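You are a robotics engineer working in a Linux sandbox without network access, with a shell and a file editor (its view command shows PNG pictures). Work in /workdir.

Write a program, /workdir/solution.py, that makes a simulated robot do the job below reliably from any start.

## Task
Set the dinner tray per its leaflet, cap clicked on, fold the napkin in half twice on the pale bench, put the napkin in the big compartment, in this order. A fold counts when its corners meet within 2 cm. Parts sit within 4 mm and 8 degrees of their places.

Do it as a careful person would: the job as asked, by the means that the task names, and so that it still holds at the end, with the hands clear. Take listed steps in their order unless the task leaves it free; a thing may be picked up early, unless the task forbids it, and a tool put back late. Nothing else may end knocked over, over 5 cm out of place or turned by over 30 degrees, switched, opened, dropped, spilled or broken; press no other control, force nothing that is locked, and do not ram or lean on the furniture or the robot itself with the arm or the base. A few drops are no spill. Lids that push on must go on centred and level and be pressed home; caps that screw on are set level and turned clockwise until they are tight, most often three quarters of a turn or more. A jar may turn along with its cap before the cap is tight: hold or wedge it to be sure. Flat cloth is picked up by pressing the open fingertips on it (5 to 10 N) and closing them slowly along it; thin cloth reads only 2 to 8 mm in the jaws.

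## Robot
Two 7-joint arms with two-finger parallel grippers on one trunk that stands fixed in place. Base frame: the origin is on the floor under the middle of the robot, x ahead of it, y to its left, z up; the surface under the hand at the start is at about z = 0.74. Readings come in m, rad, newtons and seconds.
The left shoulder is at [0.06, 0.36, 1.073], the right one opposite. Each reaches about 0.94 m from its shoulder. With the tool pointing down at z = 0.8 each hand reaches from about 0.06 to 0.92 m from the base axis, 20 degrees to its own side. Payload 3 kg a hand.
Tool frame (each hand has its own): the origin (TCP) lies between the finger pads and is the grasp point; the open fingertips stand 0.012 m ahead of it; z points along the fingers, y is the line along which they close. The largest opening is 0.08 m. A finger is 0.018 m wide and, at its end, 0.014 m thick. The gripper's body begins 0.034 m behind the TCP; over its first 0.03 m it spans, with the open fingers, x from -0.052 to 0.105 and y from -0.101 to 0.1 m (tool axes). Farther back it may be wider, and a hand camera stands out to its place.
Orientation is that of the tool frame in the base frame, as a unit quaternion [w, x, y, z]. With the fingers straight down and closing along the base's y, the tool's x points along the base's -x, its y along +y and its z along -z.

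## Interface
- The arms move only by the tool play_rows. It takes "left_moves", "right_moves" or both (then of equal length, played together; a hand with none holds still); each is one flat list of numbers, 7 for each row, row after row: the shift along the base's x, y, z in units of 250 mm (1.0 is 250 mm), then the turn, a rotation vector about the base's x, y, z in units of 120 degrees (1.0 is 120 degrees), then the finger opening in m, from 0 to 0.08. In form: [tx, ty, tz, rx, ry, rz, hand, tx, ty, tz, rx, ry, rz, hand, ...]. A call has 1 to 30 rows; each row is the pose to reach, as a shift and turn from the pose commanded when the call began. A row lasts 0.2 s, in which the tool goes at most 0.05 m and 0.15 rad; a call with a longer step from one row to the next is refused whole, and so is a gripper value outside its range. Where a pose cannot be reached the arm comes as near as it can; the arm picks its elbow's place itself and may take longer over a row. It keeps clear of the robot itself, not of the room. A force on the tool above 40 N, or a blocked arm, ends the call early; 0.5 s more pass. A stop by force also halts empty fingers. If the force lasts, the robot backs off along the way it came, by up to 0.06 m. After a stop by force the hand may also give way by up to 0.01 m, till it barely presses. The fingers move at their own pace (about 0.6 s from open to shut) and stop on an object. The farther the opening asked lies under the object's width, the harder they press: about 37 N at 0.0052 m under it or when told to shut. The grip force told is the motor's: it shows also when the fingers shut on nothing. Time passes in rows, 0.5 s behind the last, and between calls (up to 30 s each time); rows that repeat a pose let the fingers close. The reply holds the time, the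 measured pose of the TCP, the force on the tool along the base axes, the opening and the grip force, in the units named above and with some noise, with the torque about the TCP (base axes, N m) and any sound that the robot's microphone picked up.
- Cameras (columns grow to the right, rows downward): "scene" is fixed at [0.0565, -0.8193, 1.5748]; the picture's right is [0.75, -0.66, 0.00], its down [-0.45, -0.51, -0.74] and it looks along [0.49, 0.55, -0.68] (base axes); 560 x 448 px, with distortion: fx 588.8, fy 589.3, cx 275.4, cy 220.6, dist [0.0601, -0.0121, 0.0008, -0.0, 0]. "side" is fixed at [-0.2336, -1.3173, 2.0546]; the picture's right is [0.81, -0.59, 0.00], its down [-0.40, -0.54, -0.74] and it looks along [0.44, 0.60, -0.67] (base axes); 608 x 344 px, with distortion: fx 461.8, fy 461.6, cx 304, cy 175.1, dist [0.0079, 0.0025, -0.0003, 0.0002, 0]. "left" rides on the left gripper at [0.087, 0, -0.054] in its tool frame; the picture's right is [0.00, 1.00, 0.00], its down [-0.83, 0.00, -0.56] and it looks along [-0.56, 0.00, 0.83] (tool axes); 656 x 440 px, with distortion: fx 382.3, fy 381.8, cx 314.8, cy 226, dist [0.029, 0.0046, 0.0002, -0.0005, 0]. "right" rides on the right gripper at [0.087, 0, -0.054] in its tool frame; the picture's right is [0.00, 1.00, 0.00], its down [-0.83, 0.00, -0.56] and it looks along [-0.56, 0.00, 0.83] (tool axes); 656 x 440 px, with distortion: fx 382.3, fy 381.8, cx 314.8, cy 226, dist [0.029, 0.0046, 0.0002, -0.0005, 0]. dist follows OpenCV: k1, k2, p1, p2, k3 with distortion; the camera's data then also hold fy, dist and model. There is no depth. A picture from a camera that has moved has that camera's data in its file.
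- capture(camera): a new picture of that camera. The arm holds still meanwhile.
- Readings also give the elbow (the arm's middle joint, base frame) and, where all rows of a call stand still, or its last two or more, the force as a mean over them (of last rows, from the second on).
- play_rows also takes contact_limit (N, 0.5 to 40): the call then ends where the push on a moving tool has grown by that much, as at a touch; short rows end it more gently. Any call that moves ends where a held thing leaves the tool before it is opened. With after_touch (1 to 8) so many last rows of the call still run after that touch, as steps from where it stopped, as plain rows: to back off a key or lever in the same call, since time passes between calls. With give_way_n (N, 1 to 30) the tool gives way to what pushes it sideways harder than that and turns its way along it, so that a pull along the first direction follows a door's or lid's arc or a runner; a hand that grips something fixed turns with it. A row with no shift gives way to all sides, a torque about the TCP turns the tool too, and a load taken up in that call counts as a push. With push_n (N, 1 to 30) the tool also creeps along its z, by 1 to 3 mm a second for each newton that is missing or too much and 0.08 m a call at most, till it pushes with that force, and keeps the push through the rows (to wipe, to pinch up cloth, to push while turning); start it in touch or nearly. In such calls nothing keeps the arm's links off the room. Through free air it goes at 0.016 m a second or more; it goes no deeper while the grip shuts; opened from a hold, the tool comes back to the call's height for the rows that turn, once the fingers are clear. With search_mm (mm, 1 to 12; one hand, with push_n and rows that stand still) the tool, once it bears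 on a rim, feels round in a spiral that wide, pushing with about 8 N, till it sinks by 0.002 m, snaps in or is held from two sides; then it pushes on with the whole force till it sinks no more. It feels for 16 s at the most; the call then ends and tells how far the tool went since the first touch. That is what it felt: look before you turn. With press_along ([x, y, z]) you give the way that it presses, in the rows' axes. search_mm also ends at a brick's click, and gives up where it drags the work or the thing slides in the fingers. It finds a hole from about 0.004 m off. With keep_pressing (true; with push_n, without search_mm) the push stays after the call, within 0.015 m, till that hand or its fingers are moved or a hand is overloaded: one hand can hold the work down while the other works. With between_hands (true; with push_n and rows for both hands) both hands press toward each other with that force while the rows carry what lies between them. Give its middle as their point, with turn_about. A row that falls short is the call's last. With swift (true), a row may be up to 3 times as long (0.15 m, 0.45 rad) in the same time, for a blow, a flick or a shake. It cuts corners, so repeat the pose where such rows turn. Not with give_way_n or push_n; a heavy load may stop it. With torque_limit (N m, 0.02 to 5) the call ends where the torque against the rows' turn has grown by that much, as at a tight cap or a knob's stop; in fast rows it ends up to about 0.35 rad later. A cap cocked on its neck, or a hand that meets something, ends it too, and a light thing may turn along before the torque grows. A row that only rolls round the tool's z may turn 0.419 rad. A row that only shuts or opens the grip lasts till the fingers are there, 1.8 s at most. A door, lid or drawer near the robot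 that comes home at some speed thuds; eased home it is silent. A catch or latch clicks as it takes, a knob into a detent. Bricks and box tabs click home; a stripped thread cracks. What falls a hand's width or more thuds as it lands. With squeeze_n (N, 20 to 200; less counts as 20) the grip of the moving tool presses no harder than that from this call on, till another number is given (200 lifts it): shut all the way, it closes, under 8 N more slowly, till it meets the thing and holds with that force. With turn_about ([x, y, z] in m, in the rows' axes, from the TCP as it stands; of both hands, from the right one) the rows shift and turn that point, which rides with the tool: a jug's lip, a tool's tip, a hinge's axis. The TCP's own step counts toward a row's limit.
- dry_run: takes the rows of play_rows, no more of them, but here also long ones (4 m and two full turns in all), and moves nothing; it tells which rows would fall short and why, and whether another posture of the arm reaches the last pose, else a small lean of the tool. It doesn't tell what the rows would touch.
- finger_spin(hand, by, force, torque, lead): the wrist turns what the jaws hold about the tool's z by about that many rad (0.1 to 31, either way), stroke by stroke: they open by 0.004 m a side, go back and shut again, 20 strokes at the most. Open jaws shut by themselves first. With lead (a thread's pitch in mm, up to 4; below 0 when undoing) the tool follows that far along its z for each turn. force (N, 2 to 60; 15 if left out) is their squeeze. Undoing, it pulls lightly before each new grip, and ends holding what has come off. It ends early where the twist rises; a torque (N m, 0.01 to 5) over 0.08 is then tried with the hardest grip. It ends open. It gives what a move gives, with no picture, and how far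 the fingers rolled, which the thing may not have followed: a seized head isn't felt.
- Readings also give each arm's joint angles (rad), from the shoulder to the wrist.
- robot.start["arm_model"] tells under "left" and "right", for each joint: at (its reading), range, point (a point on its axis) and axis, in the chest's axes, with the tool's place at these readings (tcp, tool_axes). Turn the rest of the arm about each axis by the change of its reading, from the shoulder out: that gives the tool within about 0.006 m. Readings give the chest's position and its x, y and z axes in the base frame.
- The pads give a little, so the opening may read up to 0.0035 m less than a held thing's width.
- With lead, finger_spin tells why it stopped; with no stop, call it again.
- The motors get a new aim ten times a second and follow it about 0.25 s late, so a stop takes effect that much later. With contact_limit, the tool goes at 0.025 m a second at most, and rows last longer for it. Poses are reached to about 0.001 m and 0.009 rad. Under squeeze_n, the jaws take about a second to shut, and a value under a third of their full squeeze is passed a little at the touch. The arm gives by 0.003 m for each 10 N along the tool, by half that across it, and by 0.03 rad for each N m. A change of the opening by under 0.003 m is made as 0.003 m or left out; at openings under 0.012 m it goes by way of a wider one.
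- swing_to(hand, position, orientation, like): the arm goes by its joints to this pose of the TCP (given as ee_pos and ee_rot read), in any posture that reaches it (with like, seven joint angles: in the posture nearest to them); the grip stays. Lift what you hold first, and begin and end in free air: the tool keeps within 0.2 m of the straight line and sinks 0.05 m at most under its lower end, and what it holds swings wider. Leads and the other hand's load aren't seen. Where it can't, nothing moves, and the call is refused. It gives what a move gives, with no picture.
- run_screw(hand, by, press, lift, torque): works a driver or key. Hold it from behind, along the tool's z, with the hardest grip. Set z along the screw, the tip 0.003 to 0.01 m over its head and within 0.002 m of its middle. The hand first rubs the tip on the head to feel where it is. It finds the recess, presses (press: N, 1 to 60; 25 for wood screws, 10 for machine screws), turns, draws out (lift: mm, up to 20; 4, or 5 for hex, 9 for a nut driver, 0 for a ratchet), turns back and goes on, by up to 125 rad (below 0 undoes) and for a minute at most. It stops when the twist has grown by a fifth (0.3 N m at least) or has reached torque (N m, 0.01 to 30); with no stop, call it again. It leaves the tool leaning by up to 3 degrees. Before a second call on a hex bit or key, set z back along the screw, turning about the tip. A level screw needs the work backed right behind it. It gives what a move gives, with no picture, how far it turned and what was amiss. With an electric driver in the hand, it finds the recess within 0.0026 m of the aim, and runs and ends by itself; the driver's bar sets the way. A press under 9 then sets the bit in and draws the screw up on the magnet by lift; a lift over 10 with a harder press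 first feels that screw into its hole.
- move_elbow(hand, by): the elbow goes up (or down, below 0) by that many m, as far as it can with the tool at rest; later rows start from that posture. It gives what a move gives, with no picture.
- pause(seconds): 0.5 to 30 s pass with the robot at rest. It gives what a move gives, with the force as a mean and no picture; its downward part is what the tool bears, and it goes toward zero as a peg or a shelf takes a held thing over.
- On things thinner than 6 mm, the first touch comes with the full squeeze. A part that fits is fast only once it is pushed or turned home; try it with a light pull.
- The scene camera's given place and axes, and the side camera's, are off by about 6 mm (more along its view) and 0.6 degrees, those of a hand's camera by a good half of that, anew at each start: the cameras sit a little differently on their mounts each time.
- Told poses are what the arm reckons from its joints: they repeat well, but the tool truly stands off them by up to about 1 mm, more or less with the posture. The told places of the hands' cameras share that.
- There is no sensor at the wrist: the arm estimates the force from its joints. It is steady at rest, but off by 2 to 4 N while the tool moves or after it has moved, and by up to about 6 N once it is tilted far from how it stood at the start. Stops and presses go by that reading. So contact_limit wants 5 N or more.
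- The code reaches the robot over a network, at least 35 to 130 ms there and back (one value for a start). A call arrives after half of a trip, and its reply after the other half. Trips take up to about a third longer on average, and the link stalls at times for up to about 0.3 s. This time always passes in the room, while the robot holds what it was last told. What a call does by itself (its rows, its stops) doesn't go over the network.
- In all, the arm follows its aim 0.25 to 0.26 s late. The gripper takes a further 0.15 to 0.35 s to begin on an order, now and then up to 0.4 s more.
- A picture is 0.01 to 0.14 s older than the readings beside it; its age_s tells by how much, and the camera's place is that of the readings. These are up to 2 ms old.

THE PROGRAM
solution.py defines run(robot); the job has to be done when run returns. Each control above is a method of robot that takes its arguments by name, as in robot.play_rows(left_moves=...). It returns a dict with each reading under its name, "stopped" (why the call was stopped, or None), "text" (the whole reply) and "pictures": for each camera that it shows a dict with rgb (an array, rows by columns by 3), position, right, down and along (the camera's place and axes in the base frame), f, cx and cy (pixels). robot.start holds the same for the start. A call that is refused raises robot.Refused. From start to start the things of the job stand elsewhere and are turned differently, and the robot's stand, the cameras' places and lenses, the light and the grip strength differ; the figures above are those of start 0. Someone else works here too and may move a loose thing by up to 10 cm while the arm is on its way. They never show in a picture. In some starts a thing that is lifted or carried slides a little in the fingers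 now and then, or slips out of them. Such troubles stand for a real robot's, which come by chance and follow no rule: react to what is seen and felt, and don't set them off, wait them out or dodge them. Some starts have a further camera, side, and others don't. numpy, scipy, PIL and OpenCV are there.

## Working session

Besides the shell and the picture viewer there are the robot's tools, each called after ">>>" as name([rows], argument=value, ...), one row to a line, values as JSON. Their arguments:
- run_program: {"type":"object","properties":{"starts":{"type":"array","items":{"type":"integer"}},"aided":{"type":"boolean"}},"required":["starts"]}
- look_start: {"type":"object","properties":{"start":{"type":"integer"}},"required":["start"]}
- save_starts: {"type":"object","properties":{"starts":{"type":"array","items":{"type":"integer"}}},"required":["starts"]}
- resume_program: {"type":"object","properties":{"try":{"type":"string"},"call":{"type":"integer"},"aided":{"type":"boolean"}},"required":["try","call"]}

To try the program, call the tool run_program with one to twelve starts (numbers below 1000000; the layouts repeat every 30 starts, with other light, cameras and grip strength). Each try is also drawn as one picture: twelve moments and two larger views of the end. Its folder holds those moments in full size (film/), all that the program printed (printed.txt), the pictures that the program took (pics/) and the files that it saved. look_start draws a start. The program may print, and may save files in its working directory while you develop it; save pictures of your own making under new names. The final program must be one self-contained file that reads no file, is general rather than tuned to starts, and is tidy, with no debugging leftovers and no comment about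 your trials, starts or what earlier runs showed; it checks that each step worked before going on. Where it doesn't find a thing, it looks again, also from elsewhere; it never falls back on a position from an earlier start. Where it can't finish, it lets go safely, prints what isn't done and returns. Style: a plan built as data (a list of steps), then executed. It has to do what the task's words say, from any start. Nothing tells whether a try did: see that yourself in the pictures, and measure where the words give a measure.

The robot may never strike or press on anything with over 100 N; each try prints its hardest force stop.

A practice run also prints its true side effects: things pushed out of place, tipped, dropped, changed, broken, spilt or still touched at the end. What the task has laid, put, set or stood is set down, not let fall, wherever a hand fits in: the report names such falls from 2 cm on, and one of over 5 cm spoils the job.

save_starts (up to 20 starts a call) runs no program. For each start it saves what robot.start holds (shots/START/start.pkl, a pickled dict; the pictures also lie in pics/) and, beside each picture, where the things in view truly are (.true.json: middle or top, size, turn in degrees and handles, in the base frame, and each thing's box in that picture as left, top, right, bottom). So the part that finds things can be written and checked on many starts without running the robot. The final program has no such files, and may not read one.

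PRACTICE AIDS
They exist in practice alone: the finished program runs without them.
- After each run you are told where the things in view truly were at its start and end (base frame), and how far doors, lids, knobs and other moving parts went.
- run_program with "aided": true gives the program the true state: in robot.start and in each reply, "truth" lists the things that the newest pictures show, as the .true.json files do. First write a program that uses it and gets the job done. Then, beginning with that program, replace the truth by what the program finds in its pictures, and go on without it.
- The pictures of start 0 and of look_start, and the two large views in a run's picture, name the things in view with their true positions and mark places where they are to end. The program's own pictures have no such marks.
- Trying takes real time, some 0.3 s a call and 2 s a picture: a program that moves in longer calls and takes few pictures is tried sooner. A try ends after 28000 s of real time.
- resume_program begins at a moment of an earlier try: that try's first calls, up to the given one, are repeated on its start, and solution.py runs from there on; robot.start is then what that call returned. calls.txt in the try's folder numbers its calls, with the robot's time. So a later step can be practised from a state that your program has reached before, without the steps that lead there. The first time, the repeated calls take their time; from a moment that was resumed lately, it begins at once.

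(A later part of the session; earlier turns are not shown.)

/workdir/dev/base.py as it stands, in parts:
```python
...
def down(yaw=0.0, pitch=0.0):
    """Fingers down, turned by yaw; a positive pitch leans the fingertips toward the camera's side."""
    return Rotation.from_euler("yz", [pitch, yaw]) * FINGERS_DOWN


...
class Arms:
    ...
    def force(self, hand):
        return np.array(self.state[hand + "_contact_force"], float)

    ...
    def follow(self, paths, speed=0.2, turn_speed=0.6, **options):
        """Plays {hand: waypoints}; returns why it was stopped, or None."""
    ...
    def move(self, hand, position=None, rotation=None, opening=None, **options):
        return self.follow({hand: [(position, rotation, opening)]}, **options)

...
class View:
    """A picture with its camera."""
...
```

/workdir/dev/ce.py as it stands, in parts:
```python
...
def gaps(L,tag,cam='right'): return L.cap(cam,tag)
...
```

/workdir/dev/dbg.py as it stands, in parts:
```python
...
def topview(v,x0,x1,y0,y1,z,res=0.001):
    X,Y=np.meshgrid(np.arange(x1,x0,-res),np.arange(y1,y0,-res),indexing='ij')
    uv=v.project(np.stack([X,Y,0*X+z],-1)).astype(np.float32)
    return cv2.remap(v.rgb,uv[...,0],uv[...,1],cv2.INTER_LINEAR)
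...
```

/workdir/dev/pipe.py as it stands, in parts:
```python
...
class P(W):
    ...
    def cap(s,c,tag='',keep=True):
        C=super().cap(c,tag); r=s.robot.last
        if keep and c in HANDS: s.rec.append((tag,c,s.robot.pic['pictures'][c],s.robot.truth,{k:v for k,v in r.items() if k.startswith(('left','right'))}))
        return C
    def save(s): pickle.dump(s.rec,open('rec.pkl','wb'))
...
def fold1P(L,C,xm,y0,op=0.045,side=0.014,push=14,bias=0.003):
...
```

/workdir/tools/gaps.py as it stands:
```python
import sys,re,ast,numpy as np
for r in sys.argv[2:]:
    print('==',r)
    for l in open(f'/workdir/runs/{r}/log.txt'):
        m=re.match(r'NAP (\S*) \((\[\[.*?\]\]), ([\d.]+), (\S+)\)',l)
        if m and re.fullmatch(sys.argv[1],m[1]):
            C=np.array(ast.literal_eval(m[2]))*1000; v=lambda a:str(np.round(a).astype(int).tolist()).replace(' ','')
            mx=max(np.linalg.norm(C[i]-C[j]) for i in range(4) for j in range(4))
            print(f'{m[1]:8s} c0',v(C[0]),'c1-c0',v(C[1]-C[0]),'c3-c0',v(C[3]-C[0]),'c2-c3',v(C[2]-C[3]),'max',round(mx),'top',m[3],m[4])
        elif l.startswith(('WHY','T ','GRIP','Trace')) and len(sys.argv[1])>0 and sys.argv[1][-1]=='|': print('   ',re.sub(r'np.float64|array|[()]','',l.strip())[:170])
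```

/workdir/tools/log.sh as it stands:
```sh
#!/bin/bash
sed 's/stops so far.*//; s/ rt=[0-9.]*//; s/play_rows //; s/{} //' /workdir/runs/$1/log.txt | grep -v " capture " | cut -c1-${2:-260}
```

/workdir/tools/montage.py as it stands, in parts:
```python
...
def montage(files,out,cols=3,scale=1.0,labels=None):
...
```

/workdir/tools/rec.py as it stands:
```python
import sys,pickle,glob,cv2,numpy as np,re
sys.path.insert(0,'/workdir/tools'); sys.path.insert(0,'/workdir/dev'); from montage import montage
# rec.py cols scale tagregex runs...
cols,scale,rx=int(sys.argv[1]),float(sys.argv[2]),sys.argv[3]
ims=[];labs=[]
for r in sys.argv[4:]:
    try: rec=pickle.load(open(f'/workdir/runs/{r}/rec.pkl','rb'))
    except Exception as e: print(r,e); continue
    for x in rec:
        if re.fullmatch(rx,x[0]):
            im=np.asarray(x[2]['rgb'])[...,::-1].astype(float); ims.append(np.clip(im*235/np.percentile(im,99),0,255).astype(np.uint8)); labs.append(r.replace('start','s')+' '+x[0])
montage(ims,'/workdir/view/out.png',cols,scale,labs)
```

```bash
cd /workdir; python3 tools/rec.py 4 0.62 'heap|drawn' 058_start0 058_start1 058_start3 058_start7 058_start8 058_start10 058_start20; python3 tools/gaps.py 'drawn|heap' 058_start{0,1,3,7,8} ; grep -n "NAP drawn" -B1 runs/058_start{8,7,3}/log.txt | cut -c1-200; grep -h -A12 "NAP heap" runs/058_start{10,20}/log.txt | sed 's/stops so far.*//' | cut -c1-200
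```

```text
== 058_start0
heap     c0 [613,327,741] c1-c0 [-19,-140,0] c3-c0 [121,17,0] c2-c3 [17,-146,0] max 210 top 0.804 0.25
drawn    c0 [562,328,741] c1-c0 [68,-284,4] c3-c0 [192,13,0] c2-c3 [14,-138,0] max 322 top 0.801 0.42
== 058_start1
heap     c0 [613,327,741] c1-c0 [-19,-140,0] c3-c0 [121,17,0] c2-c3 [17,-146,0] max 210 top 0.804 0.25
drawn    c0 [554,321,741] c1-c0 [83,-282,9] c3-c0 [200,18,0] c2-c3 [20,-128,0] max 322 top 0.8 0.47
== 058_start3
heap     c0 [613,327,741] c1-c0 [-19,-140,0] c3-c0 [121,17,0] c2-c3 [17,-145,0] max 210 top 0.804 0.25
drawn    c0 [538,314,741] c1-c0 [105,-277,8] c3-c0 [220,22,0] c2-c3 [14,-124,0] max 320 top 0.801 0.49
== 058_start7
heap     c0 [613,327,741] c1-c0 [-19,-140,0] c3-c0 [121,17,0] c2-c3 [17,-145,0] max 210 top 0.804 0.25
drawn    c0 [564,319,741] c1-c0 [65,-277,5] c3-c0 [193,18,0] c2-c3 [18,-123,0] max 322 top 0.8 0.45
== 058_start8
heap     c0 [613,327,741] c1-c0 [-19,-140,0] c3-c0 [121,17,0] c2-c3 [17,-145,0] max 210 top 0.804 0.25
drawn    c0 [565,320,741] c1-c0 [66,-277,2] c3-c0 [194,19,0] c2-c3 [19,-121,0] max 322 top 0.798 0.46
runs/058_start8/log.txt-19-  #48 capture {'camera': 'left'} rt=1.1
runs/058_start8/log.txt:20:NAP drawn ([[0.565, 0.32, 0.741], [0.631, 0.043, 0.743], [0.778, 0.218, 0.741], [0.759, 0.339, 0.741]], 0.798, 0.46) d03 195 d12 229 d01 285 d02 236 d13 322 d23 122
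--
runs/058_start7/log.txt-19-  #48 capture {'camera': 'left'} rt=1.2
runs/058_start7/log.txt:20:NAP drawn ([[0.564, 0.319, 0.741], [0.629, 0.042, 0.746], [0.775, 0.214, 0.741], [0.757, 0.337, 0.741]], 0.8, 0.45) d03 194 d12 226 d01 285 d02 236 d13 322 d23 124
--
runs/058_start3/log.txt-19-  #48 capture {'camera': 'left'} rt=1.2
runs/058_start3/log.txt:20:NAP drawn ([[0.538, 0.314, 0.741], [0.643, 0.037, 0.749], [0.772, 0.212, 0.741], [0.758, 0.336, 0.741]], 0.801, 0.49) d03 221 d12 218 d01 296 d02 255 d13 320 d23 125
NAP heap ([[0.613, 0.327, 0.741], [0.594, 0.187, 0.741], [0.751, 0.199, 0.741], [0.734, 0.344, 0.741]], 0.804, 0.25) d03 122 d12 157 d01 141 d02 188 d13 210 d23 146
  #37 play_rows {} rt=2.8 t=75.4 | l[9] [0.5514, 0.5484, 1.0484] F[1.1, 1.6, -0.2] o=0.08 g=0.1
  #38 play_rows {} rt=2.6 t=78.3 | r[11] [0.6074, 0.2017, 0.7765] F[-1.6, 1.5, 1.0] o=0.0397 g=0.1
  #39 play_rows {} rt=2.4 t=79.3 | r[2] [0.6086, 0.2011, 0.7638] F[-3.4, 0.1, 11.5] o=0.0397 g=0.1
  #40 play_rows {'push_n': 11, 'press_along': [0, 0, -1]} rt=2.3 t=80.8 | r[5] [0.6086, 0.2011, 0.7638] F[-2.8, 0.1, 10.2] o=0.0397 g=0.0
  #41 play_rows {'push_n': 11, 'press_along': [0, 0, -1]} rt=3.8 t=82.2 | r[2] [0.6065, 0.2043, 0.7639] F[-5.4, 2.7, 11.3] o=0.0 g=21.8
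  #42 play_rows {} rt=1.2 t=82.9 | r[1] [0.608, 0.2008, 0.7687] F[-1.6, 1.1, 0.5] o=0.0 g=21.3
GRIP None [np.float64(10.2)] [np.float64(11.3)] [('right', 0.0, 21.3)]
  #43 play_rows {} rt=1.4 t=84.4 | r[2] [0.6086, 0.2006, 0.7769] F[-3.5, 0.9, 1.8] o=0.04 g=0.0
  #44 play_rows {} rt=2.3 t=85.3 | r[2] [0.6091, 0.2013, 0.7642] F[-2.0, -4.2, 13.1] o=0.0397 g=0.0
  #45 play_rows {'push_n': 11, 'press_along': [0, 0, -1]} rt=2.9 t=86.9 | r[5] [0.609, 0.2014, 0.7641] F[-0.9, -3.7, 11.9] o=0.0397 g=0.2
  #46 play_rows {'push_n': 11, 'press_along': [0, 0, -1]} rt=3.7 t=88.4 | r[2] [0.6058, 0.2043, 0.7641] F[-7.2, 2.4, 10.0] o=0.0 g=21.5
  #47 play_rows {} rt=1.1 t=89.2 | r[1] [0.6077, 0.2012, 0.7684] F[-0.7, 1.6, 0.9] o=0.0 g=21.2
--
NAP heap ([[0.663, 0.377, 0.741], [0.644, 0.237, 0.741], [0.801, 0.249, 0.741], [0.784, 0.394, 0.741]], 0.804, 0.25) d03 122 d12 157 d01 141 d02 188 d13 210 d23 146
  #37 play_rows {} rt=2.2 t=73.3 | l[8] [0.5502, 0.5501, 1.0506] F[0.5, -1.3, 0.6] o=0.0799 g=0.1
  #38 play_rows {} rt=3.1 t=76.4 | r[13] [0.6376, 0.2022, 0.8278] F[0.1, -0.1, -1.1] o=0.0399 g=0.0 || right hand SHORT: row 11 (row 11: the arm is stretched; short by 0.018 m and 0.0 rad)
  #39 play_rows {} rt=1.6 t=77.2 | r[8] [0.638, 0.2019, 0.8279] F[-0.1, 0.3, -0.2] o=0.0399 g=0.1 || right hand SHORT: row 1 (row 1: the arm is stretched; short by 0.01 m and 0.0 rad)
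  #40 play_rows {'push_n': 11, 'press_along': [0, 0, -1]} rt=1.4 t=78.7 | r[5] [0.6372, 0.2016, 0.8073] F[0.6, -0.5, 0.6] o=0.0399 g=0.1 || right hand SHORT: row 5 (row 5: the arm is stretched; short 
  #41 play_rows {'push_n': 11, 'press_along': [0, 0, -1]} rt=1.6 t=80.5 | r[2] [0.6364, 0.2011, 0.7983] F[-0.3, 0.3, 1.0] o=0.0 g=29.5
  #42 play_rows {} rt=0.8 t=81.3 | r[1] [0.6369, 0.2015, 0.8086] F[1.2, 0.7, 0.4] o=0.0 g=29.6
GRIP None [np.float64(0.6)] [np.float64(1.0)] [('right', 0.0, 29.6)]
  #43 play_rows {} rt=1.2 t=82.9 | r[3] [0.6369, 0.2014, 0.8077] F[0.4, 0.0, 0.0] o=0.0399 g=0.0 || right hand SHORT: row 2 (row 2: the arm is stretched; short by 0.031 m and 0.0 rad)
  #44 play_rows {} rt=1.4 t=83.6 | r[7] [0.6369, 0.2014, 0.8065] F[1.6, 0.2, 0.4] o=0.0399 g=0.0 || right hand SHORT: row 1 (row 1: the arm is stretched; short by 0.01 m and 0.0 rad)
  #45 play_rows {'push_n': 11, 'press_along': [0, 0, -1]} rt=1.4 t=85.0 | r[5] [0.6358, 0.2009, 0.7917] F[0.6, -0.4, 0.5] o=0.0399 g=0.1 || right hand SHORT: row 4 (row 4: the arm is stretched; short 
  #46 play_rows {'push_n': 11, 'press_along': [0, 0, -1]} rt=1.2 t=86.4 | r[2] [0.6351, 0.2005, 0.7852] F[0.9, -0.3, 0.4] o=0.0 g=28.9
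  #47 play_rows {} rt=0.9 t=87.1 | r[1] [0.6359, 0.2003, 0.7951] F[0.3, 0.1, -0.2] o=0.0 g=29.6
```

View /workdir/view/out.png

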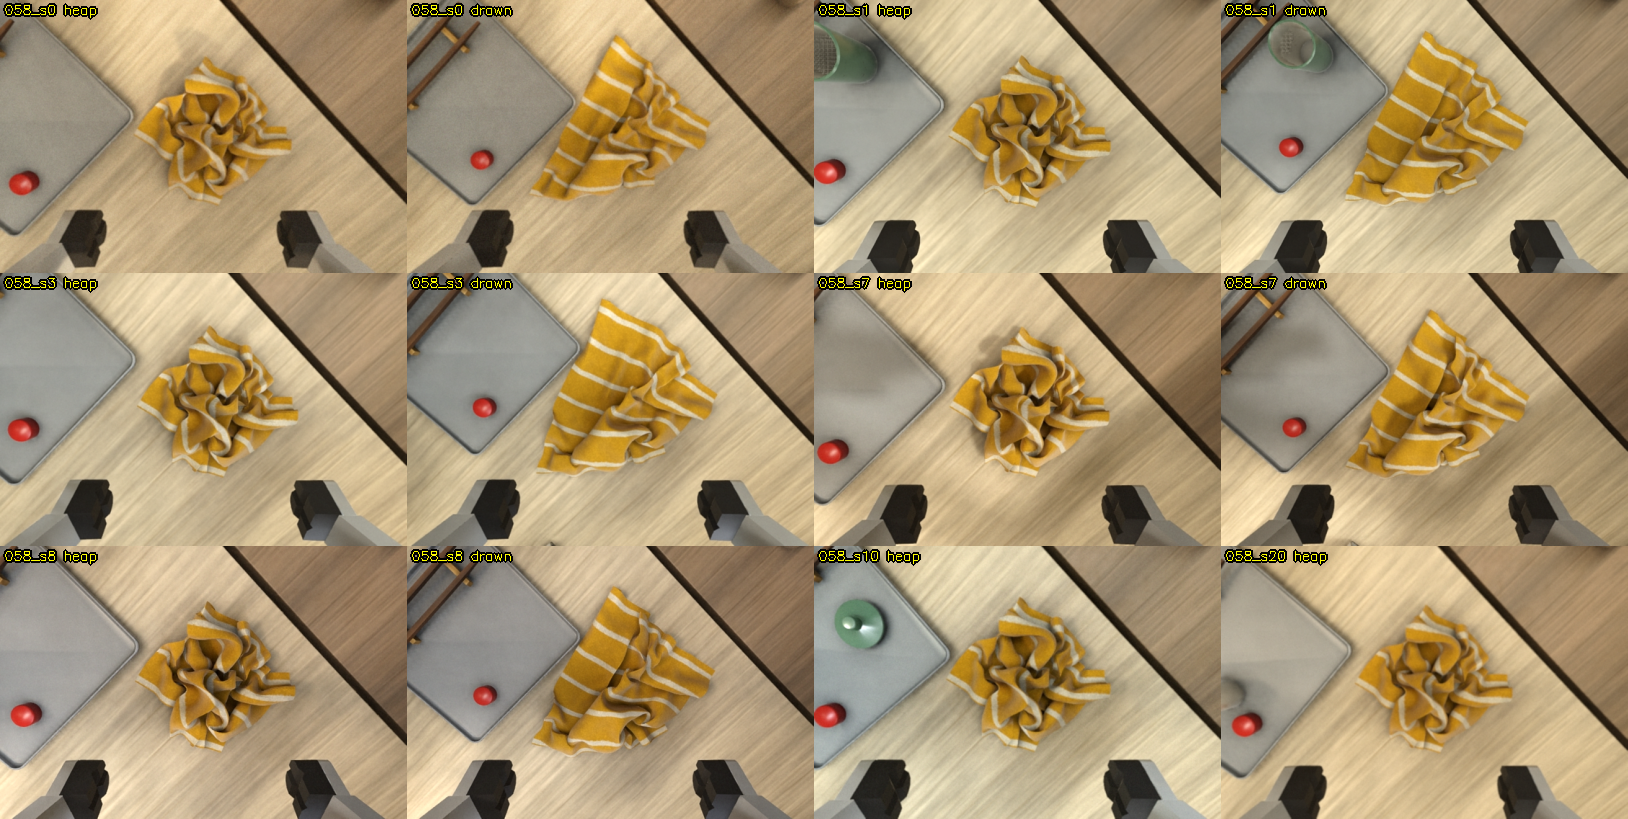

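```bash
cd /workdir; python3 - <<'EOF'
import pickle,json,glob,numpy as np
for s in (2,12):
    rec=pickle.load(open(f'runs/058_start{s}/rec.pkl','rb')); print('==',s)
    for r in rec:
        for t in r[3]:
            if t['name']=='dinner tray leaflet': print(r[0],t['centre'],t['yaw'])
for s in range(30):
    seen={}
    for f in glob.glob(f'shots/{s}/**/*.true.json',recursive=True):
        d=json.load(open(f)); d=d if isinstance(d,list) else d['things']
        for t in d: seen[t['name']]=t
    t=seen.get('dinner tray leaflet'); p=[v for k,v in seen.items() if 'prep' in k]
    print(s,t and (t['centre'],t['yaw']),[(q.get('centre'),q.get('yaw')) for q in p][:1])
print(t); print(list(seen))
EOF
python3 tools/rec.py 4 0.62 'laid|fold1|fold2|end' 058_start2 058_start12
```

```text
== 2
heap [0.768, -0.142, 0.873] -82.0
drawn [0.796, -0.224, 0.873] -81.0
laid [0.796, -0.224, 0.873] -81.0
== 12
heap [0.748, -0.129, 0.873] -89.0
drawn [0.779, -0.196, 0.873] -93.0
laid [0.793, -0.201, 0.873] -96.0
 [0.793, -0.201, 0.873] -96.0
 [0.793, -0.201, 0.873] -96.0
hang2r [0.793, -0.201, 0.873] -96.0
hang2 [0.793, -0.201, 0.873] -96.0
before2r [0.793, -0.201, 0.873] -96.0
before2 [0.793, -0.201, 0.873] -96.0
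mid2r [0.793, -0.201, 0.873] -96.0
mid2 [0.793, -0.201, 0.873] -96.0
low2r [0.793, -0.201, 0.873] -96.0
low2 [0.793, -0.201, 0.873] -96.0
down2 [0.793, -0.201, 0.873] -96.0
open2 [0.793, -0.201, 0.873] -96.0
open2r [0.793, -0.201, 0.873] -96.0
fold2 [0.793, -0.201, 0.873] -96.0
up4 [0.793, -0.201, 0.873] -96.0
dragged [0.793, -0.201, 0.873] -96.0
end [0.793, -0.201, 0.873] -96.0
0 None []
1 ([0.876, -0.372, 0.873], -92.0) [([0.444, 0.099, 0.748], -92.0)]
2 ([0.768, -0.142, 0.873], -82.0) [([0.445, 0.102, 0.748], -95.0)]
3 ([0.826, -0.26, 0.873], -95.0) [([0.437, 0.113, 0.748], -90.0)]
4 ([0.847, -0.306, 0.873], -97.0) [([0.45, 0.089, 0.748], -92.0)]
5 ([0.857, -0.282, 0.873], -105.0) [([0.447, 0.089, 0.748], -91.0)]
6 None []
7 ([0.846, -0.253, 0.873], -84.0) [([0.454, 0.089, 0.748], -91.0)]
8 ([0.857, -0.216, 0.873], -100.0) [([0.45, 0.107, 0.748], -91.0)]
9 ([0.87, -0.243, 0.873], -84.0) []
10 None [([0.451, 0.107, 0.748], -95.0)]
11 None [([0.463, 0.118, 0.748], -90.0)]
12 ([0.748, -0.129, 0.873], -89.0) [([0.441, 0.097, 0.748], -93.0)]
13 ([0.849, -0.197, 0.873], -102.0) [([0.448, 0.109, 0.748], -95.0)]
14 ([0.82, -0.353, 0.873], -93.0) [([0.456, 0.093, 0.748], -91.0)]
15 ([0.828, -0.206, 0.873], -87.0) [([0.445, 0.096, 0.748], -92.0)]
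16 None []
17 ([0.77, -0.17, 0.873], -93.0) [([0.435, 0.087, 0.748], -90.0)]
18 ([0.81, -0.287, 0.873], -89.0) [([0.445, 0.089, 0.748], -96.0)]
19 None []
20 None [([0.503, 0.142, 0.748], -86.0)]
21 ([0.814, -0.276, 0.873], -89.0) [([0.45, 0.1, 0.748], -96.0)]
22 ([0.881, -0.319, 0.873], -82.0) [([0.438, 0.105, 0.748], -90.0)]
23 ([0.871, -0.22, 0.873], -102.0) [([0.443, 0.102, 0.748], -88.0)]
24 ([0.863, -0.259, 0.873], -83.0) []
25 ([0.85, -0.202, 0.873], -101.0) [([0.458, 0.1, 0.748], -90.0)]
26 ([0.828, -0.367, 0.873], -95.0) []
27 ([0.874, -0.24, 0.873], -87.0) [([0.433, 0.106, 0.748], -89.0)]
28 ([0.823, -0.314, 0.873], -88.0) []
29 None [([0.446, 0.115, 0.748], -89.0)]
None
['tea cup', 'dipping dish', 'vinegar flask', 'tea cup lid', 'walnut chopstick', 'flask cap', 'napkin', 'pale bench', 'big compartment', 'grey prep tray', 'bamboo peg', 'dinner tray']
```

View /workdir/runs/058_start12/film.png

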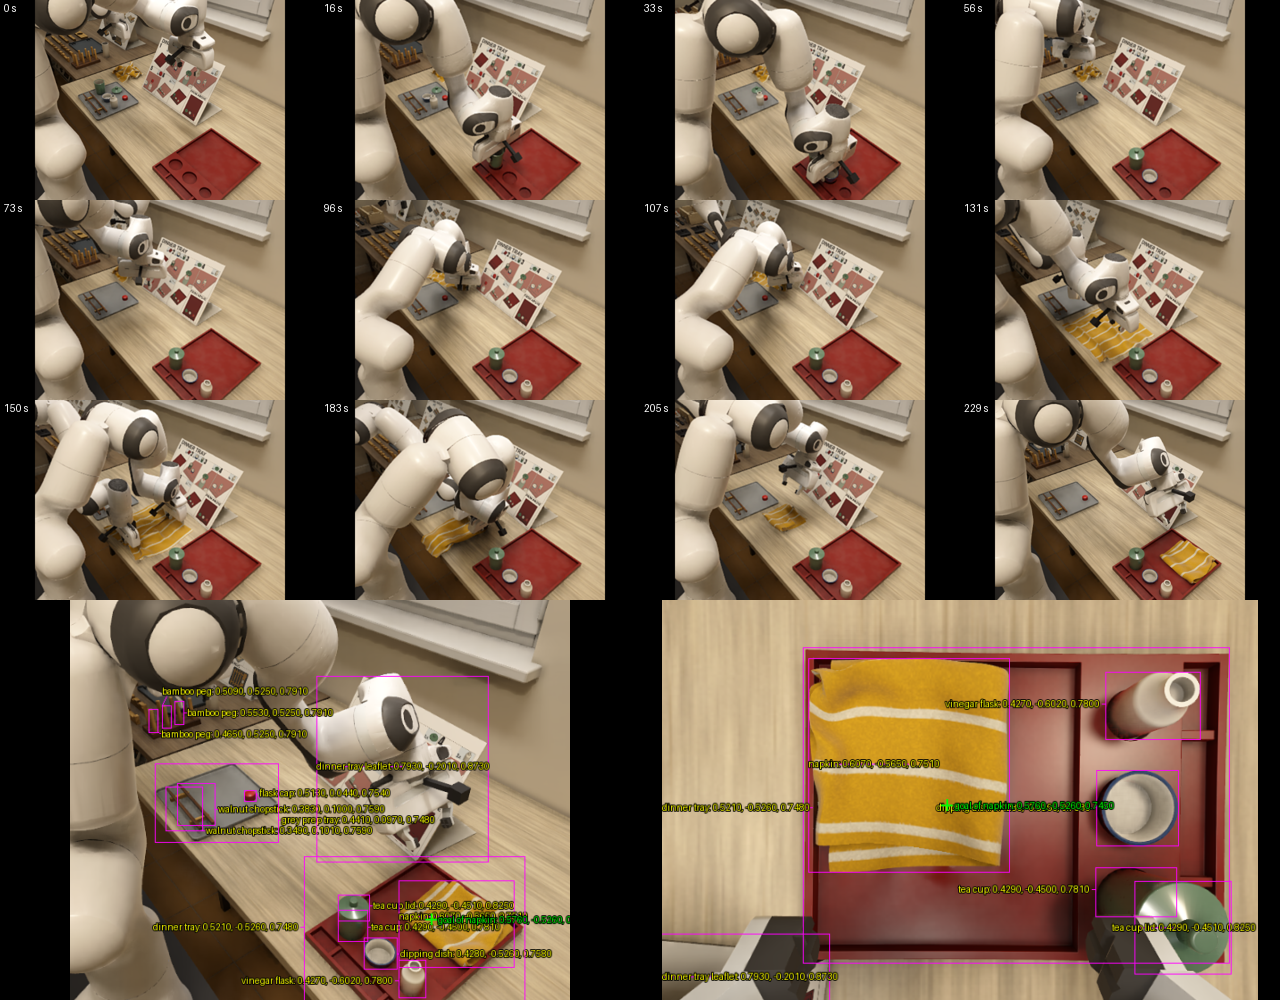

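```bash
cd /workdir
cat > dev/cf.py <<'EOF'
from pipe import *
def stroke(L,h,p,d,yaw=0,z=0.7395,op=0.0,pitch=0):
    A=L.A; R=down(D(yaw),D(pitch)); p=np.array(p[:2]); d=np.array(d)
    A.follow({h:[tp(at(p,0.80),R)+(op,),tp(at(p,0.755),R)]})
    why=A.follow({h:[tp(at(p,z),R),tp(at(p,z),R),tp(at(p+d,z),R),tp(at(p+d,z),R)]},speed=0.04); f=A.force(h)
    A.follow({h:[tp(at(p+d,0.80),R)]},speed=0.1); print('GRIP stroke',why,f)
EOF
cat > solution.py <<'EOF'
import sys; sys.path.insert(0,'/workdir/dev')
from cf import *
def run(robot):
    L=P(robot); A=L.A
    try:
        C=L.cap('right','laid')
        A.move('right',[0.55,-0.45,1.08],down(0))
        stroke(L,'left',C[0,:2]+[0.012,-0.012],[-0.014,0.014])
        stroke(L,'left',C[1,:2]+[0.012,0.012],[-0.014,-0.02],yaw=-90)
        C=L.top('s1',(0.48,-0.21),0.39)
        A.move('right',[0.55,-0.45,1.08],down(0))
        m=(C[0,:2]+C[1,:2])/2
        stroke(L,'left',m+[0.026,0],[-0.022,0],op=0.07)
        C=L.top('s2',(0.48,-0.21),0.39)
        C=fold1P(L,C,0.475,-0.09)
    except Abort as e: print('WHY abort',e)
    finally: L.save()
EOF
grep "T laid" runs/058_start{1,3,7}/log.txt
```

```text
runs/058_start1/log.txt:T laid at 64
runs/058_start3/log.txt:T laid at 60
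runs/058_start7/log.txt:T laid at 60
```

>>> resume_program(try="058_start7", call=60, aided=true)

```text
start 7: the program ran to its end; ended at 203 s after 28 calls; force stops 0; side effects: none; picture: runs/059_start7/film.png
truly, at the start (base frame, m): tea cup middle [0.453, 0.169, 0.78], turned -91.0 degrees; dipping dish middle [0.451, 0.087, 0.757], turned -91.0 degrees; vinegar flask middle [0.449, 0.011, 0.779], turned -91.0 degrees; tea cup lid middle [0.53, 0.127, 0.758], turned -91.0 degrees; walnut chopstick middle [0.362, 0.091, 0.759], turned -91.0 degrees; walnut chopstick middle [0.396, 0.09, 0.759], turned -91.0 degrees; flask cap middle [0.528, 0.037, 0.754], turned -91.0 degrees; napkin middle [0.672, 0.265, 0.757], its own corners [[0.613, 0.327, 0.741], [0.594, 0.187, 0.741], [0.751, 0.199, 0.741], [0.734, 0.344, 0.741]], 25% lying open; pale bench top [0.696, -0.25, 0.74], turned -90.0 degrees; big compartment top [0.576, -0.525, 0.745], turned -90.0 degrees; dinner tray leaflet middle [0.846, -0.253, 0.873], turned -84.0 degrees; grey prep tray middle [0.454, 0.089, 0.748], turned -91.0 degrees; dinner tray middle [0.521, -0.525, 0.748], turned -90.0 degrees; chopstick cup middle [0.686, 0.548, 0.79], turned -90.0 degrees
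truly, at the end (base frame, m): tea cup middle [0.427, -0.449, 0.781], turned -92.0 degrees; dipping dish middle [0.429, -0.524, 0.758], turned -51.0 degrees; vinegar flask middle [0.429, -0.6, 0.78], turned -46.0 degrees; tea cup lid middle [0.427, -0.449, 0.825], turned -121.0 degrees; walnut chopstick middle [0.362, 0.091, 0.759], turned -91.0 degrees; walnut chopstick middle [0.396, 0.09, 0.759], turned -91.0 degrees; flask cap middle [0.528, 0.037, 0.754], turned -91.0 degrees; napkin middle [0.476, -0.196, 0.742], its own corners [[0.31, -0.115, 0.745], [0.316, -0.125, 0.741], [0.632, -0.124, 0.741], [0.626, -0.116, 0.742]], 51% lying open; pale bench top [0.696, -0.25, 0.74], turned -90.0 degrees; big compartment top [0.576, -0.525, 0.745], turned -90.0 degrees; grey prep tray middle [0.454, 0.089, 0.748], turned -91.0 degrees; dinner tray leaflet middle [0.846, -0.253, 0.873], turned -84.0 degrees; chopstick cup middle [0.686, 0.548, 0.79], turned -90.0 degrees; dinner tray middle [0.521, -0.525, 0.748], turned -90.0 degrees
```

>>> resume_program(try="058_start3", call=60, aided=true)

```text
start 3: the program ran to its end; ended at 198 s after 28 calls; force stops 0; side effects: none; picture: runs/060_start3/film.png
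truly, at the start (base frame, m): tea cup middle [0.434, 0.193, 0.78], turned -90.0 degrees; dipping dish middle [0.434, 0.111, 0.757], turned -90.0 degrees; vinegar flask middle [0.433, 0.035, 0.779], turned -90.0 degrees; tea cup lid middle [0.512, 0.152, 0.758], turned -90.0 degrees; walnut chopstick middle [0.345, 0.113, 0.759], turned -90.0 degrees; walnut chopstick middle [0.379, 0.113, 0.759], turned -90.0 degrees; flask cap middle [0.511, 0.062, 0.754], turned -90.0 degrees; napkin middle [0.672, 0.265, 0.757], its own corners [[0.613, 0.327, 0.741], [0.594, 0.187, 0.741], [0.751, 0.199, 0.741], [0.734, 0.344, 0.741]], 25% lying open; pale bench top [0.696, -0.25, 0.74], turned -90.0 degrees; big compartment top [0.576, -0.525, 0.745], turned -90.0 degrees; dinner tray leaflet middle [0.826, -0.26, 0.873], turned -95.0 degrees; grey prep tray middle [0.437, 0.113, 0.748], turned -90.0 degrees; bamboo peg middle [0.509, 0.525, 0.791], turned -90.0 degrees; bamboo peg middle [0.553, 0.525, 0.791], turned -90.0 degrees; bamboo peg middle [0.465, 0.525, 0.791], turned -90.0 degrees; bamboo peg middle [0.597, 0.525, 0.791], turned -90.0 degrees
truly, at the end (base frame, m): tea cup middle [0.429, -0.45, 0.781], turned -90.0 degrees; dipping dish middle [0.428, -0.525, 0.758], turned -51.0 degrees; vinegar flask middle [0.429, -0.601, 0.78], turned -45.0 degrees; tea cup lid middle [0.429, -0.45, 0.825], turned -120.0 degrees; walnut chopstick middle [0.345, 0.113, 0.759], turned -90.0 degrees; walnut chopstick middle [0.379, 0.113, 0.759], turned -90.0 degrees; flask cap middle [0.511, 0.062, 0.754], turned -90.0 degrees; napkin middle [0.475, -0.196, 0.742], its own corners [[0.307, -0.116, 0.741], [0.33, -0.125, 0.741], [0.629, -0.121, 0.741], [0.624, -0.115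, 0.742]], 52% lying open; pale bench top [0.696, -0.25, 0.74], turned -90.0 degrees; big compartment top [0.576, -0.525, 0.745], turned -90.0 degrees; bamboo peg middle [0.465, 0.525, 0.791], turned -90.0 degrees; bamboo peg middle [0.509, 0.525, 0.791], turned -90.0 degrees; bamboo peg middle [0.553, 0.525, 0.791], turned -90.0 degrees; grey prep tray middle [0.437, 0.113, 0.748], turned -90.0 degrees; dinner tray leaflet middle [0.826, -0.26, 0.873], turned -95.0 degrees; bamboo peg middle [0.597, 0.525, 0.791], turned -90.0 degrees
```

>>> resume_program(try="058_start1", call=64, aided=true)

```text
start 1: the program ran to its end; ended at 228 s after 28 calls; force stops 0; side effects: none; picture: runs/061_start1/film.png
truly, at the start (base frame, m): tea cup middle [0.444, 0.179, 0.78], turned -92.0 degrees; dipping dish middle [0.441, 0.097, 0.757], turned -92.0 degrees; vinegar flask middle [0.439, 0.021, 0.779], turned -92.0 degrees; tea cup lid middle [0.52, 0.137, 0.758], turned -92.0 degrees; walnut chopstick middle [0.352, 0.102, 0.759], turned -92.0 degrees; walnut chopstick middle [0.386, 0.101, 0.759], turned -92.0 degrees; flask cap middle [0.518, 0.047, 0.754], turned -92.0 degrees; napkin middle [0.672, 0.264, 0.757], its own corners [[0.613, 0.327, 0.741], [0.594, 0.187, 0.741], [0.751, 0.198, 0.741], [0.734, 0.344, 0.741]], 25% lying open; pale bench top [0.696, -0.25, 0.74], turned -90.0 degrees; big compartment top [0.576, -0.525, 0.745], turned -90.0 degrees; grey prep tray middle [0.444, 0.099, 0.748], turned -92.0 degrees; bamboo peg middle [0.553, 0.525, 0.791], turned -90.0 degrees; bamboo peg middle [0.597, 0.525, 0.791], turned -90.0 degrees; bamboo peg middle [0.509, 0.525, 0.791], turned -90.0 degrees; bamboo peg middle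 [0.465, 0.525, 0.791], turned -90.0 degrees; dinner tray leaflet middle [0.876, -0.372, 0.873], turned -92.0 degrees
truly, at the end (base frame, m): tea cup middle [0.453, 0.177, 0.78], turned -97.0 degrees; dipping dish middle [0.428, -0.525, 0.758], turned -52.0 degrees; vinegar flask middle [0.428, -0.6, 0.78], turned -47.0 degrees; tea cup lid middle [0.414, -0.454, 0.759], turned -55.0 degrees; walnut chopstick middle [0.352, 0.102, 0.759], turned -92.0 degrees; walnut chopstick middle [0.386, 0.101, 0.759], turned -92.0 degrees; flask cap middle [0.518, 0.047, 0.754], turned -92.0 degrees; napkin middle [0.476, -0.196, 0.742], its own corners [[0.31, -0.116, 0.741], [0.328, -0.128, 0.741], [0.63, -0.124, 0.741], [0.626, -0.115, 0.742]], 51% lying open; pale bench top [0.696, -0.25, 0.74], turned -90.0 degrees; big compartment top [0.576, -0.525, 0.745], turned -90.0 degrees; bamboo peg middle [0.465, 0.525, 0.791], turned -90.0 degrees; bamboo peg middle [0.509, 0.525, 0.791], turned -90.0 degrees; bamboo peg middle [0.553, 0.525, 0.791], turned -90.0 degrees; grey prep tray middle [0.444, 0.099, 0.748], turned -92.0 degrees; bamboo peg middle [0.597, 0.525, 0.791], turned -90.0 degrees; bamboo peg middle [0.465, 0.57, 0.791], turned -90.0 degrees
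```

```bash
cd /workdir; python3 tools/rec.py 4 0.62 'laid|s1|s2|fold1' 059_start7 060_start3 061_start1; python3 tools/gaps.py 'laid|s1|s2|fold1|' 059_start7 060_start3 061_start1
```

```text
== 059_start7
laid     c0 [310,-59,741] c1-c0 [21,-309,0] c3-c0 [293,18,0] c2-c3 [16,-319,0] max 431 top 0.763 0.9
    GRIP stroke None [ 0.6 -1.6  5.6]
    GRIP stroke None [0.5 1.9 3.7]
s1       c0 [287,-60,737] c1-c0 [6,-319,6] c3-c0 [312,5,4] c2-c3 [10,-317,0] max 448 top 0.748 0.99
    GRIP stroke None [0.9 0.3 4.4]
s2       c0 [280,-61,719] c1-c0 [-3,-319,19] c3-c0 [301,6,22] c2-c3 [11,-317,0] max 445 top 0.749 0.98
    GRIP None [14.2, 14.0] ['left', 0.0024, 7.9, 0.663, 'right', 0.0018, 39.9, 0.351]
    T held [0.0021, 7.0, 0.0018, 39.9]
fold1    c0 [310,-115,745] c1-c0 [6,-10,-4] c3-c0 [316,-1,-3] c2-c3 [6,-8,-1] max 322 top 0.756 0.51
== 060_start3
laid     c0 [314,-59,741] c1-c0 [19,-308,9] c3-c0 [298,5,0] c2-c3 [12,-321,0] max 443 top 0.764 0.93
    GRIP stroke None [ 1.2 -2.1  7.3]
    GRIP stroke None [-0.1  0.8  5.8]
s1       c0 [292,-62,741] c1-c0 [14,-318,5] c3-c0 [314,-3,0] c2-c3 [4,-319,0] max 453 top 0.75 1.0
    GRIP stroke None [0.4 0.4 6.4]
s2       c0 [280,-62,727] c1-c0 [12,-319,20] c3-c0 [311,-3,14] c2-c3 [3,-318,0] max 449 top 0.75 0.99
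    GRIP None [14.8, 13.1] ['left', 0.0023, 8.4, 0.661, 'right', 0.0023, 7.3, 0.358]
    T held [0.0022, 8.1, 0.0022, 7.0]
fold1    c0 [307,-116,741] c1-c0 [23,-9,0] c3-c0 [317,1,1] c2-c3 [5,-6,-1] max 322 top 0.756 0.52
== 061_start1
laid     c0 [313,-57,741] c1-c0 [19,-309,9] c3-c0 [296,12,0] c2-c3 [16,-320,0] max 438 top 0.761 0.92
    GRIP stroke None [1.7 0.2 5. ]
    GRIP stroke None [0.6 2.2 7.3]
s1       c0 [290,-61,741] c1-c0 [18,-318,5] c3-c0 [314,5,0] c2-c3 [8,-319,0] max 450 top 0.75 1.0
    GRIP stroke None [0.7 1.9 6.8]
s2       c0 [279,-63,726] c1-c0 [13,-318,20] c3-c0 [307,5,15] c2-c3 [9,-317,0] max 444 top 0.751 1.0
    GRIP None [14.4, 16.1] ['left', 0.0043, 6.5, 0.663, 'right', 0.004, 6.5, 0.45]
    T held [0.0018, 38.9, 0.0018, 39.2]
fold1    c0 [310,-116,741] c1-c0 [18,-12,0] c3-c0 [316,1,1] c2-c3 [4,-9,-1] max 320 top 0.757 0.51
```

View /workdir/view/out.png

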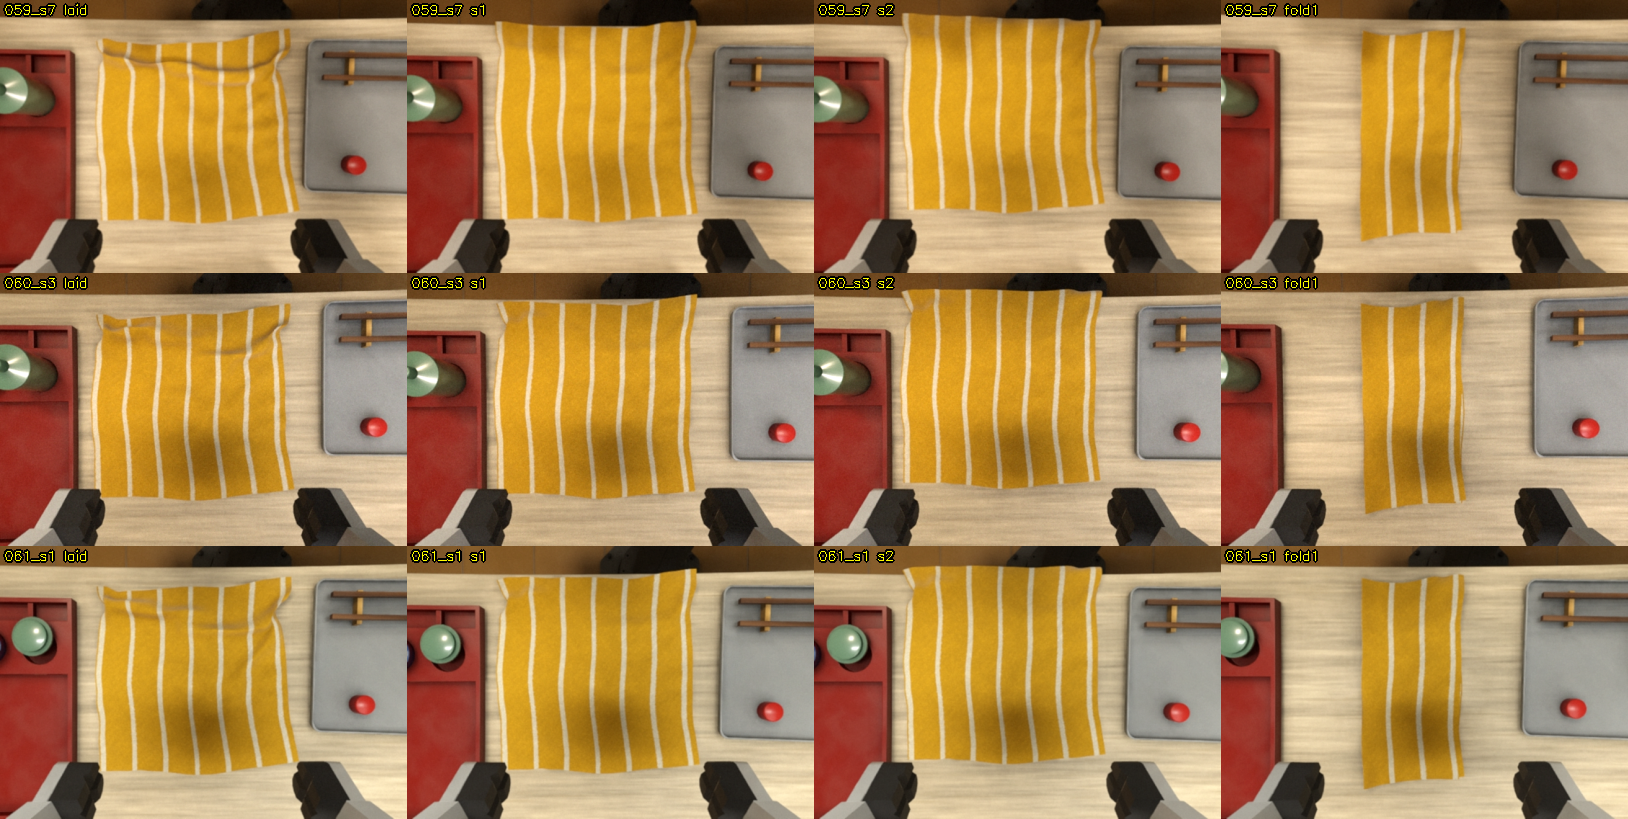

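```bash
cd /workdir; python3 - <<'EOF'
import sys,pickle,cv2,numpy as np
sys.path.insert(0,'dev'); sys.path.insert(0,'tools')
from dbg import *; from montage import montage
ims=[];labs=[]
for r,tags in [('058_start3',['heap','drawn']),('060_start3',['laid','s1']),('058_start1',['heap','drawn']),('061_start1',['laid','s1']),('058_start8',['heap','drawn','laid']),('059_start7',['s1'])]:
    for x in pickle.load(open(f'runs/{r}/rec.pkl','rb')):
        if x[0] in tags:
            c=np.array([t for t in x[3] if t['name']=='napkin'][0]['own_corners'][1]); v=View(x[2])
            im=topview(v,c[0]-0.02,c[0]+0.09,c[1]-0.02,c[1]+0.09,0.742,0.0003)[...,::-1].astype(float)
            ims.append(np.clip(im*240/np.percentile(im,99),0,255).astype(np.uint8)); labs.append(r+' '+x[0])
montage(ims,'view/out.png',4,1,labs)
EOF
```

```text
(no output)
```

View /workdir/view/out.png

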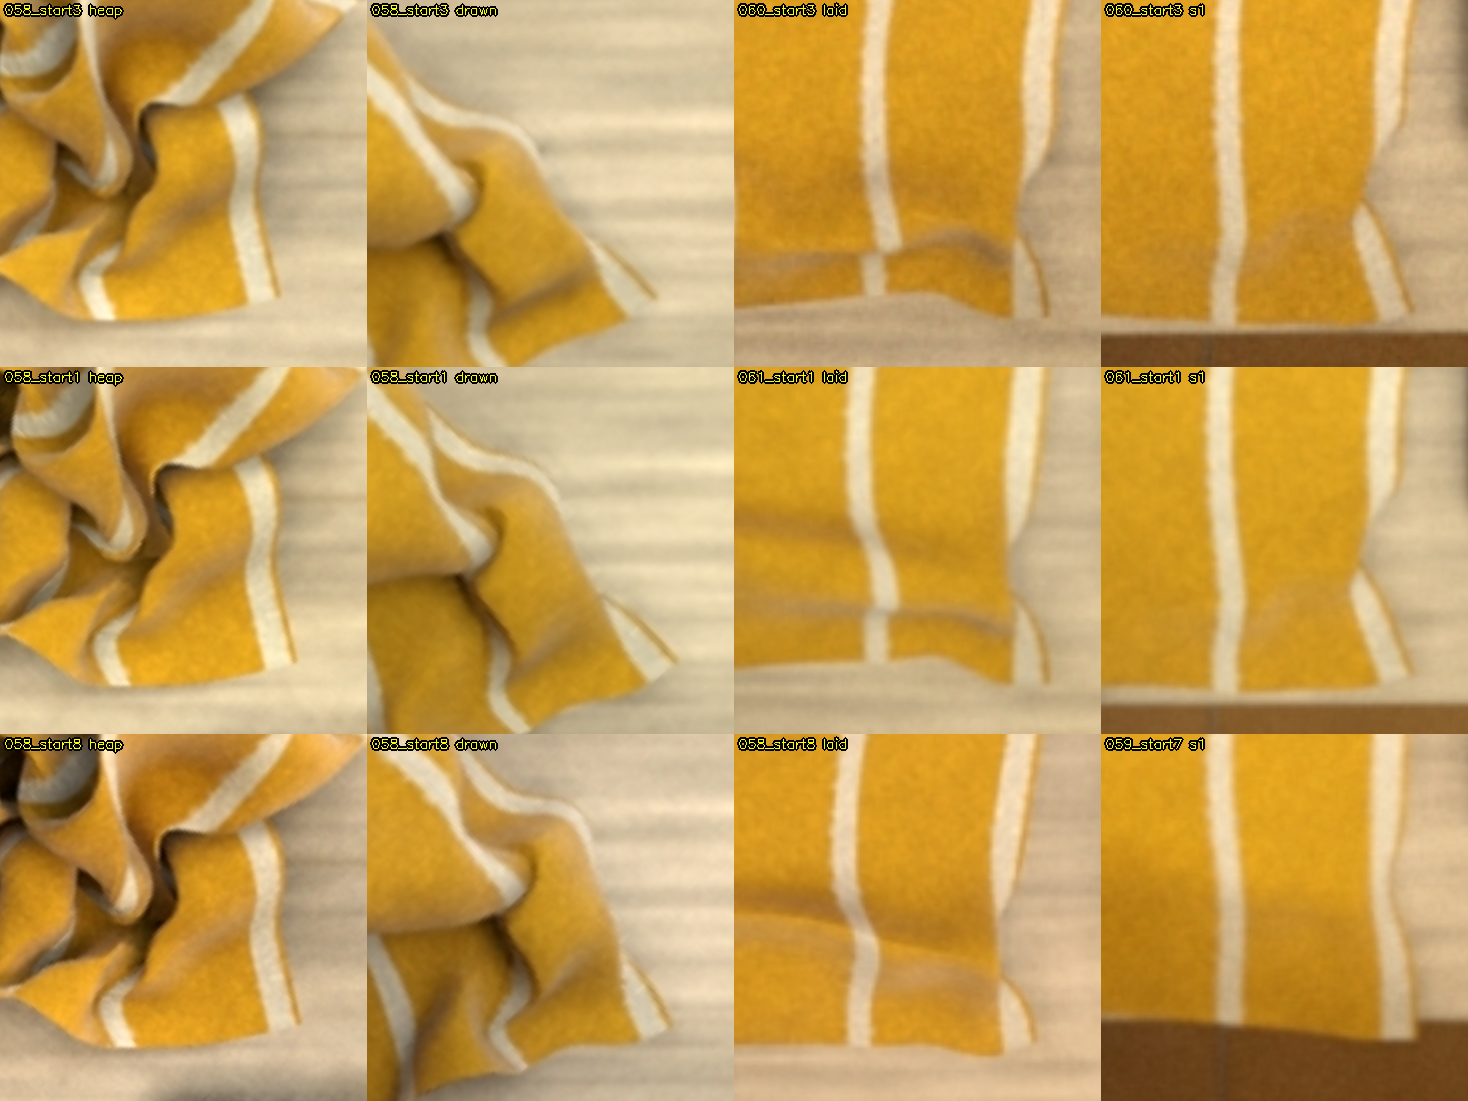

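```bash
cd /workdir; python3 tools/rec.py 4 0.62 'hang2|before2r?|mid2r?|low2r?|open2r?' 058_start0 058_start7 | head; python3 - <<'EOF'
import cv2
im=cv2.imread('/workdir/view/out.png'); print(im.shape)
EOF
```

```text
(1365, 1628, 3)
```

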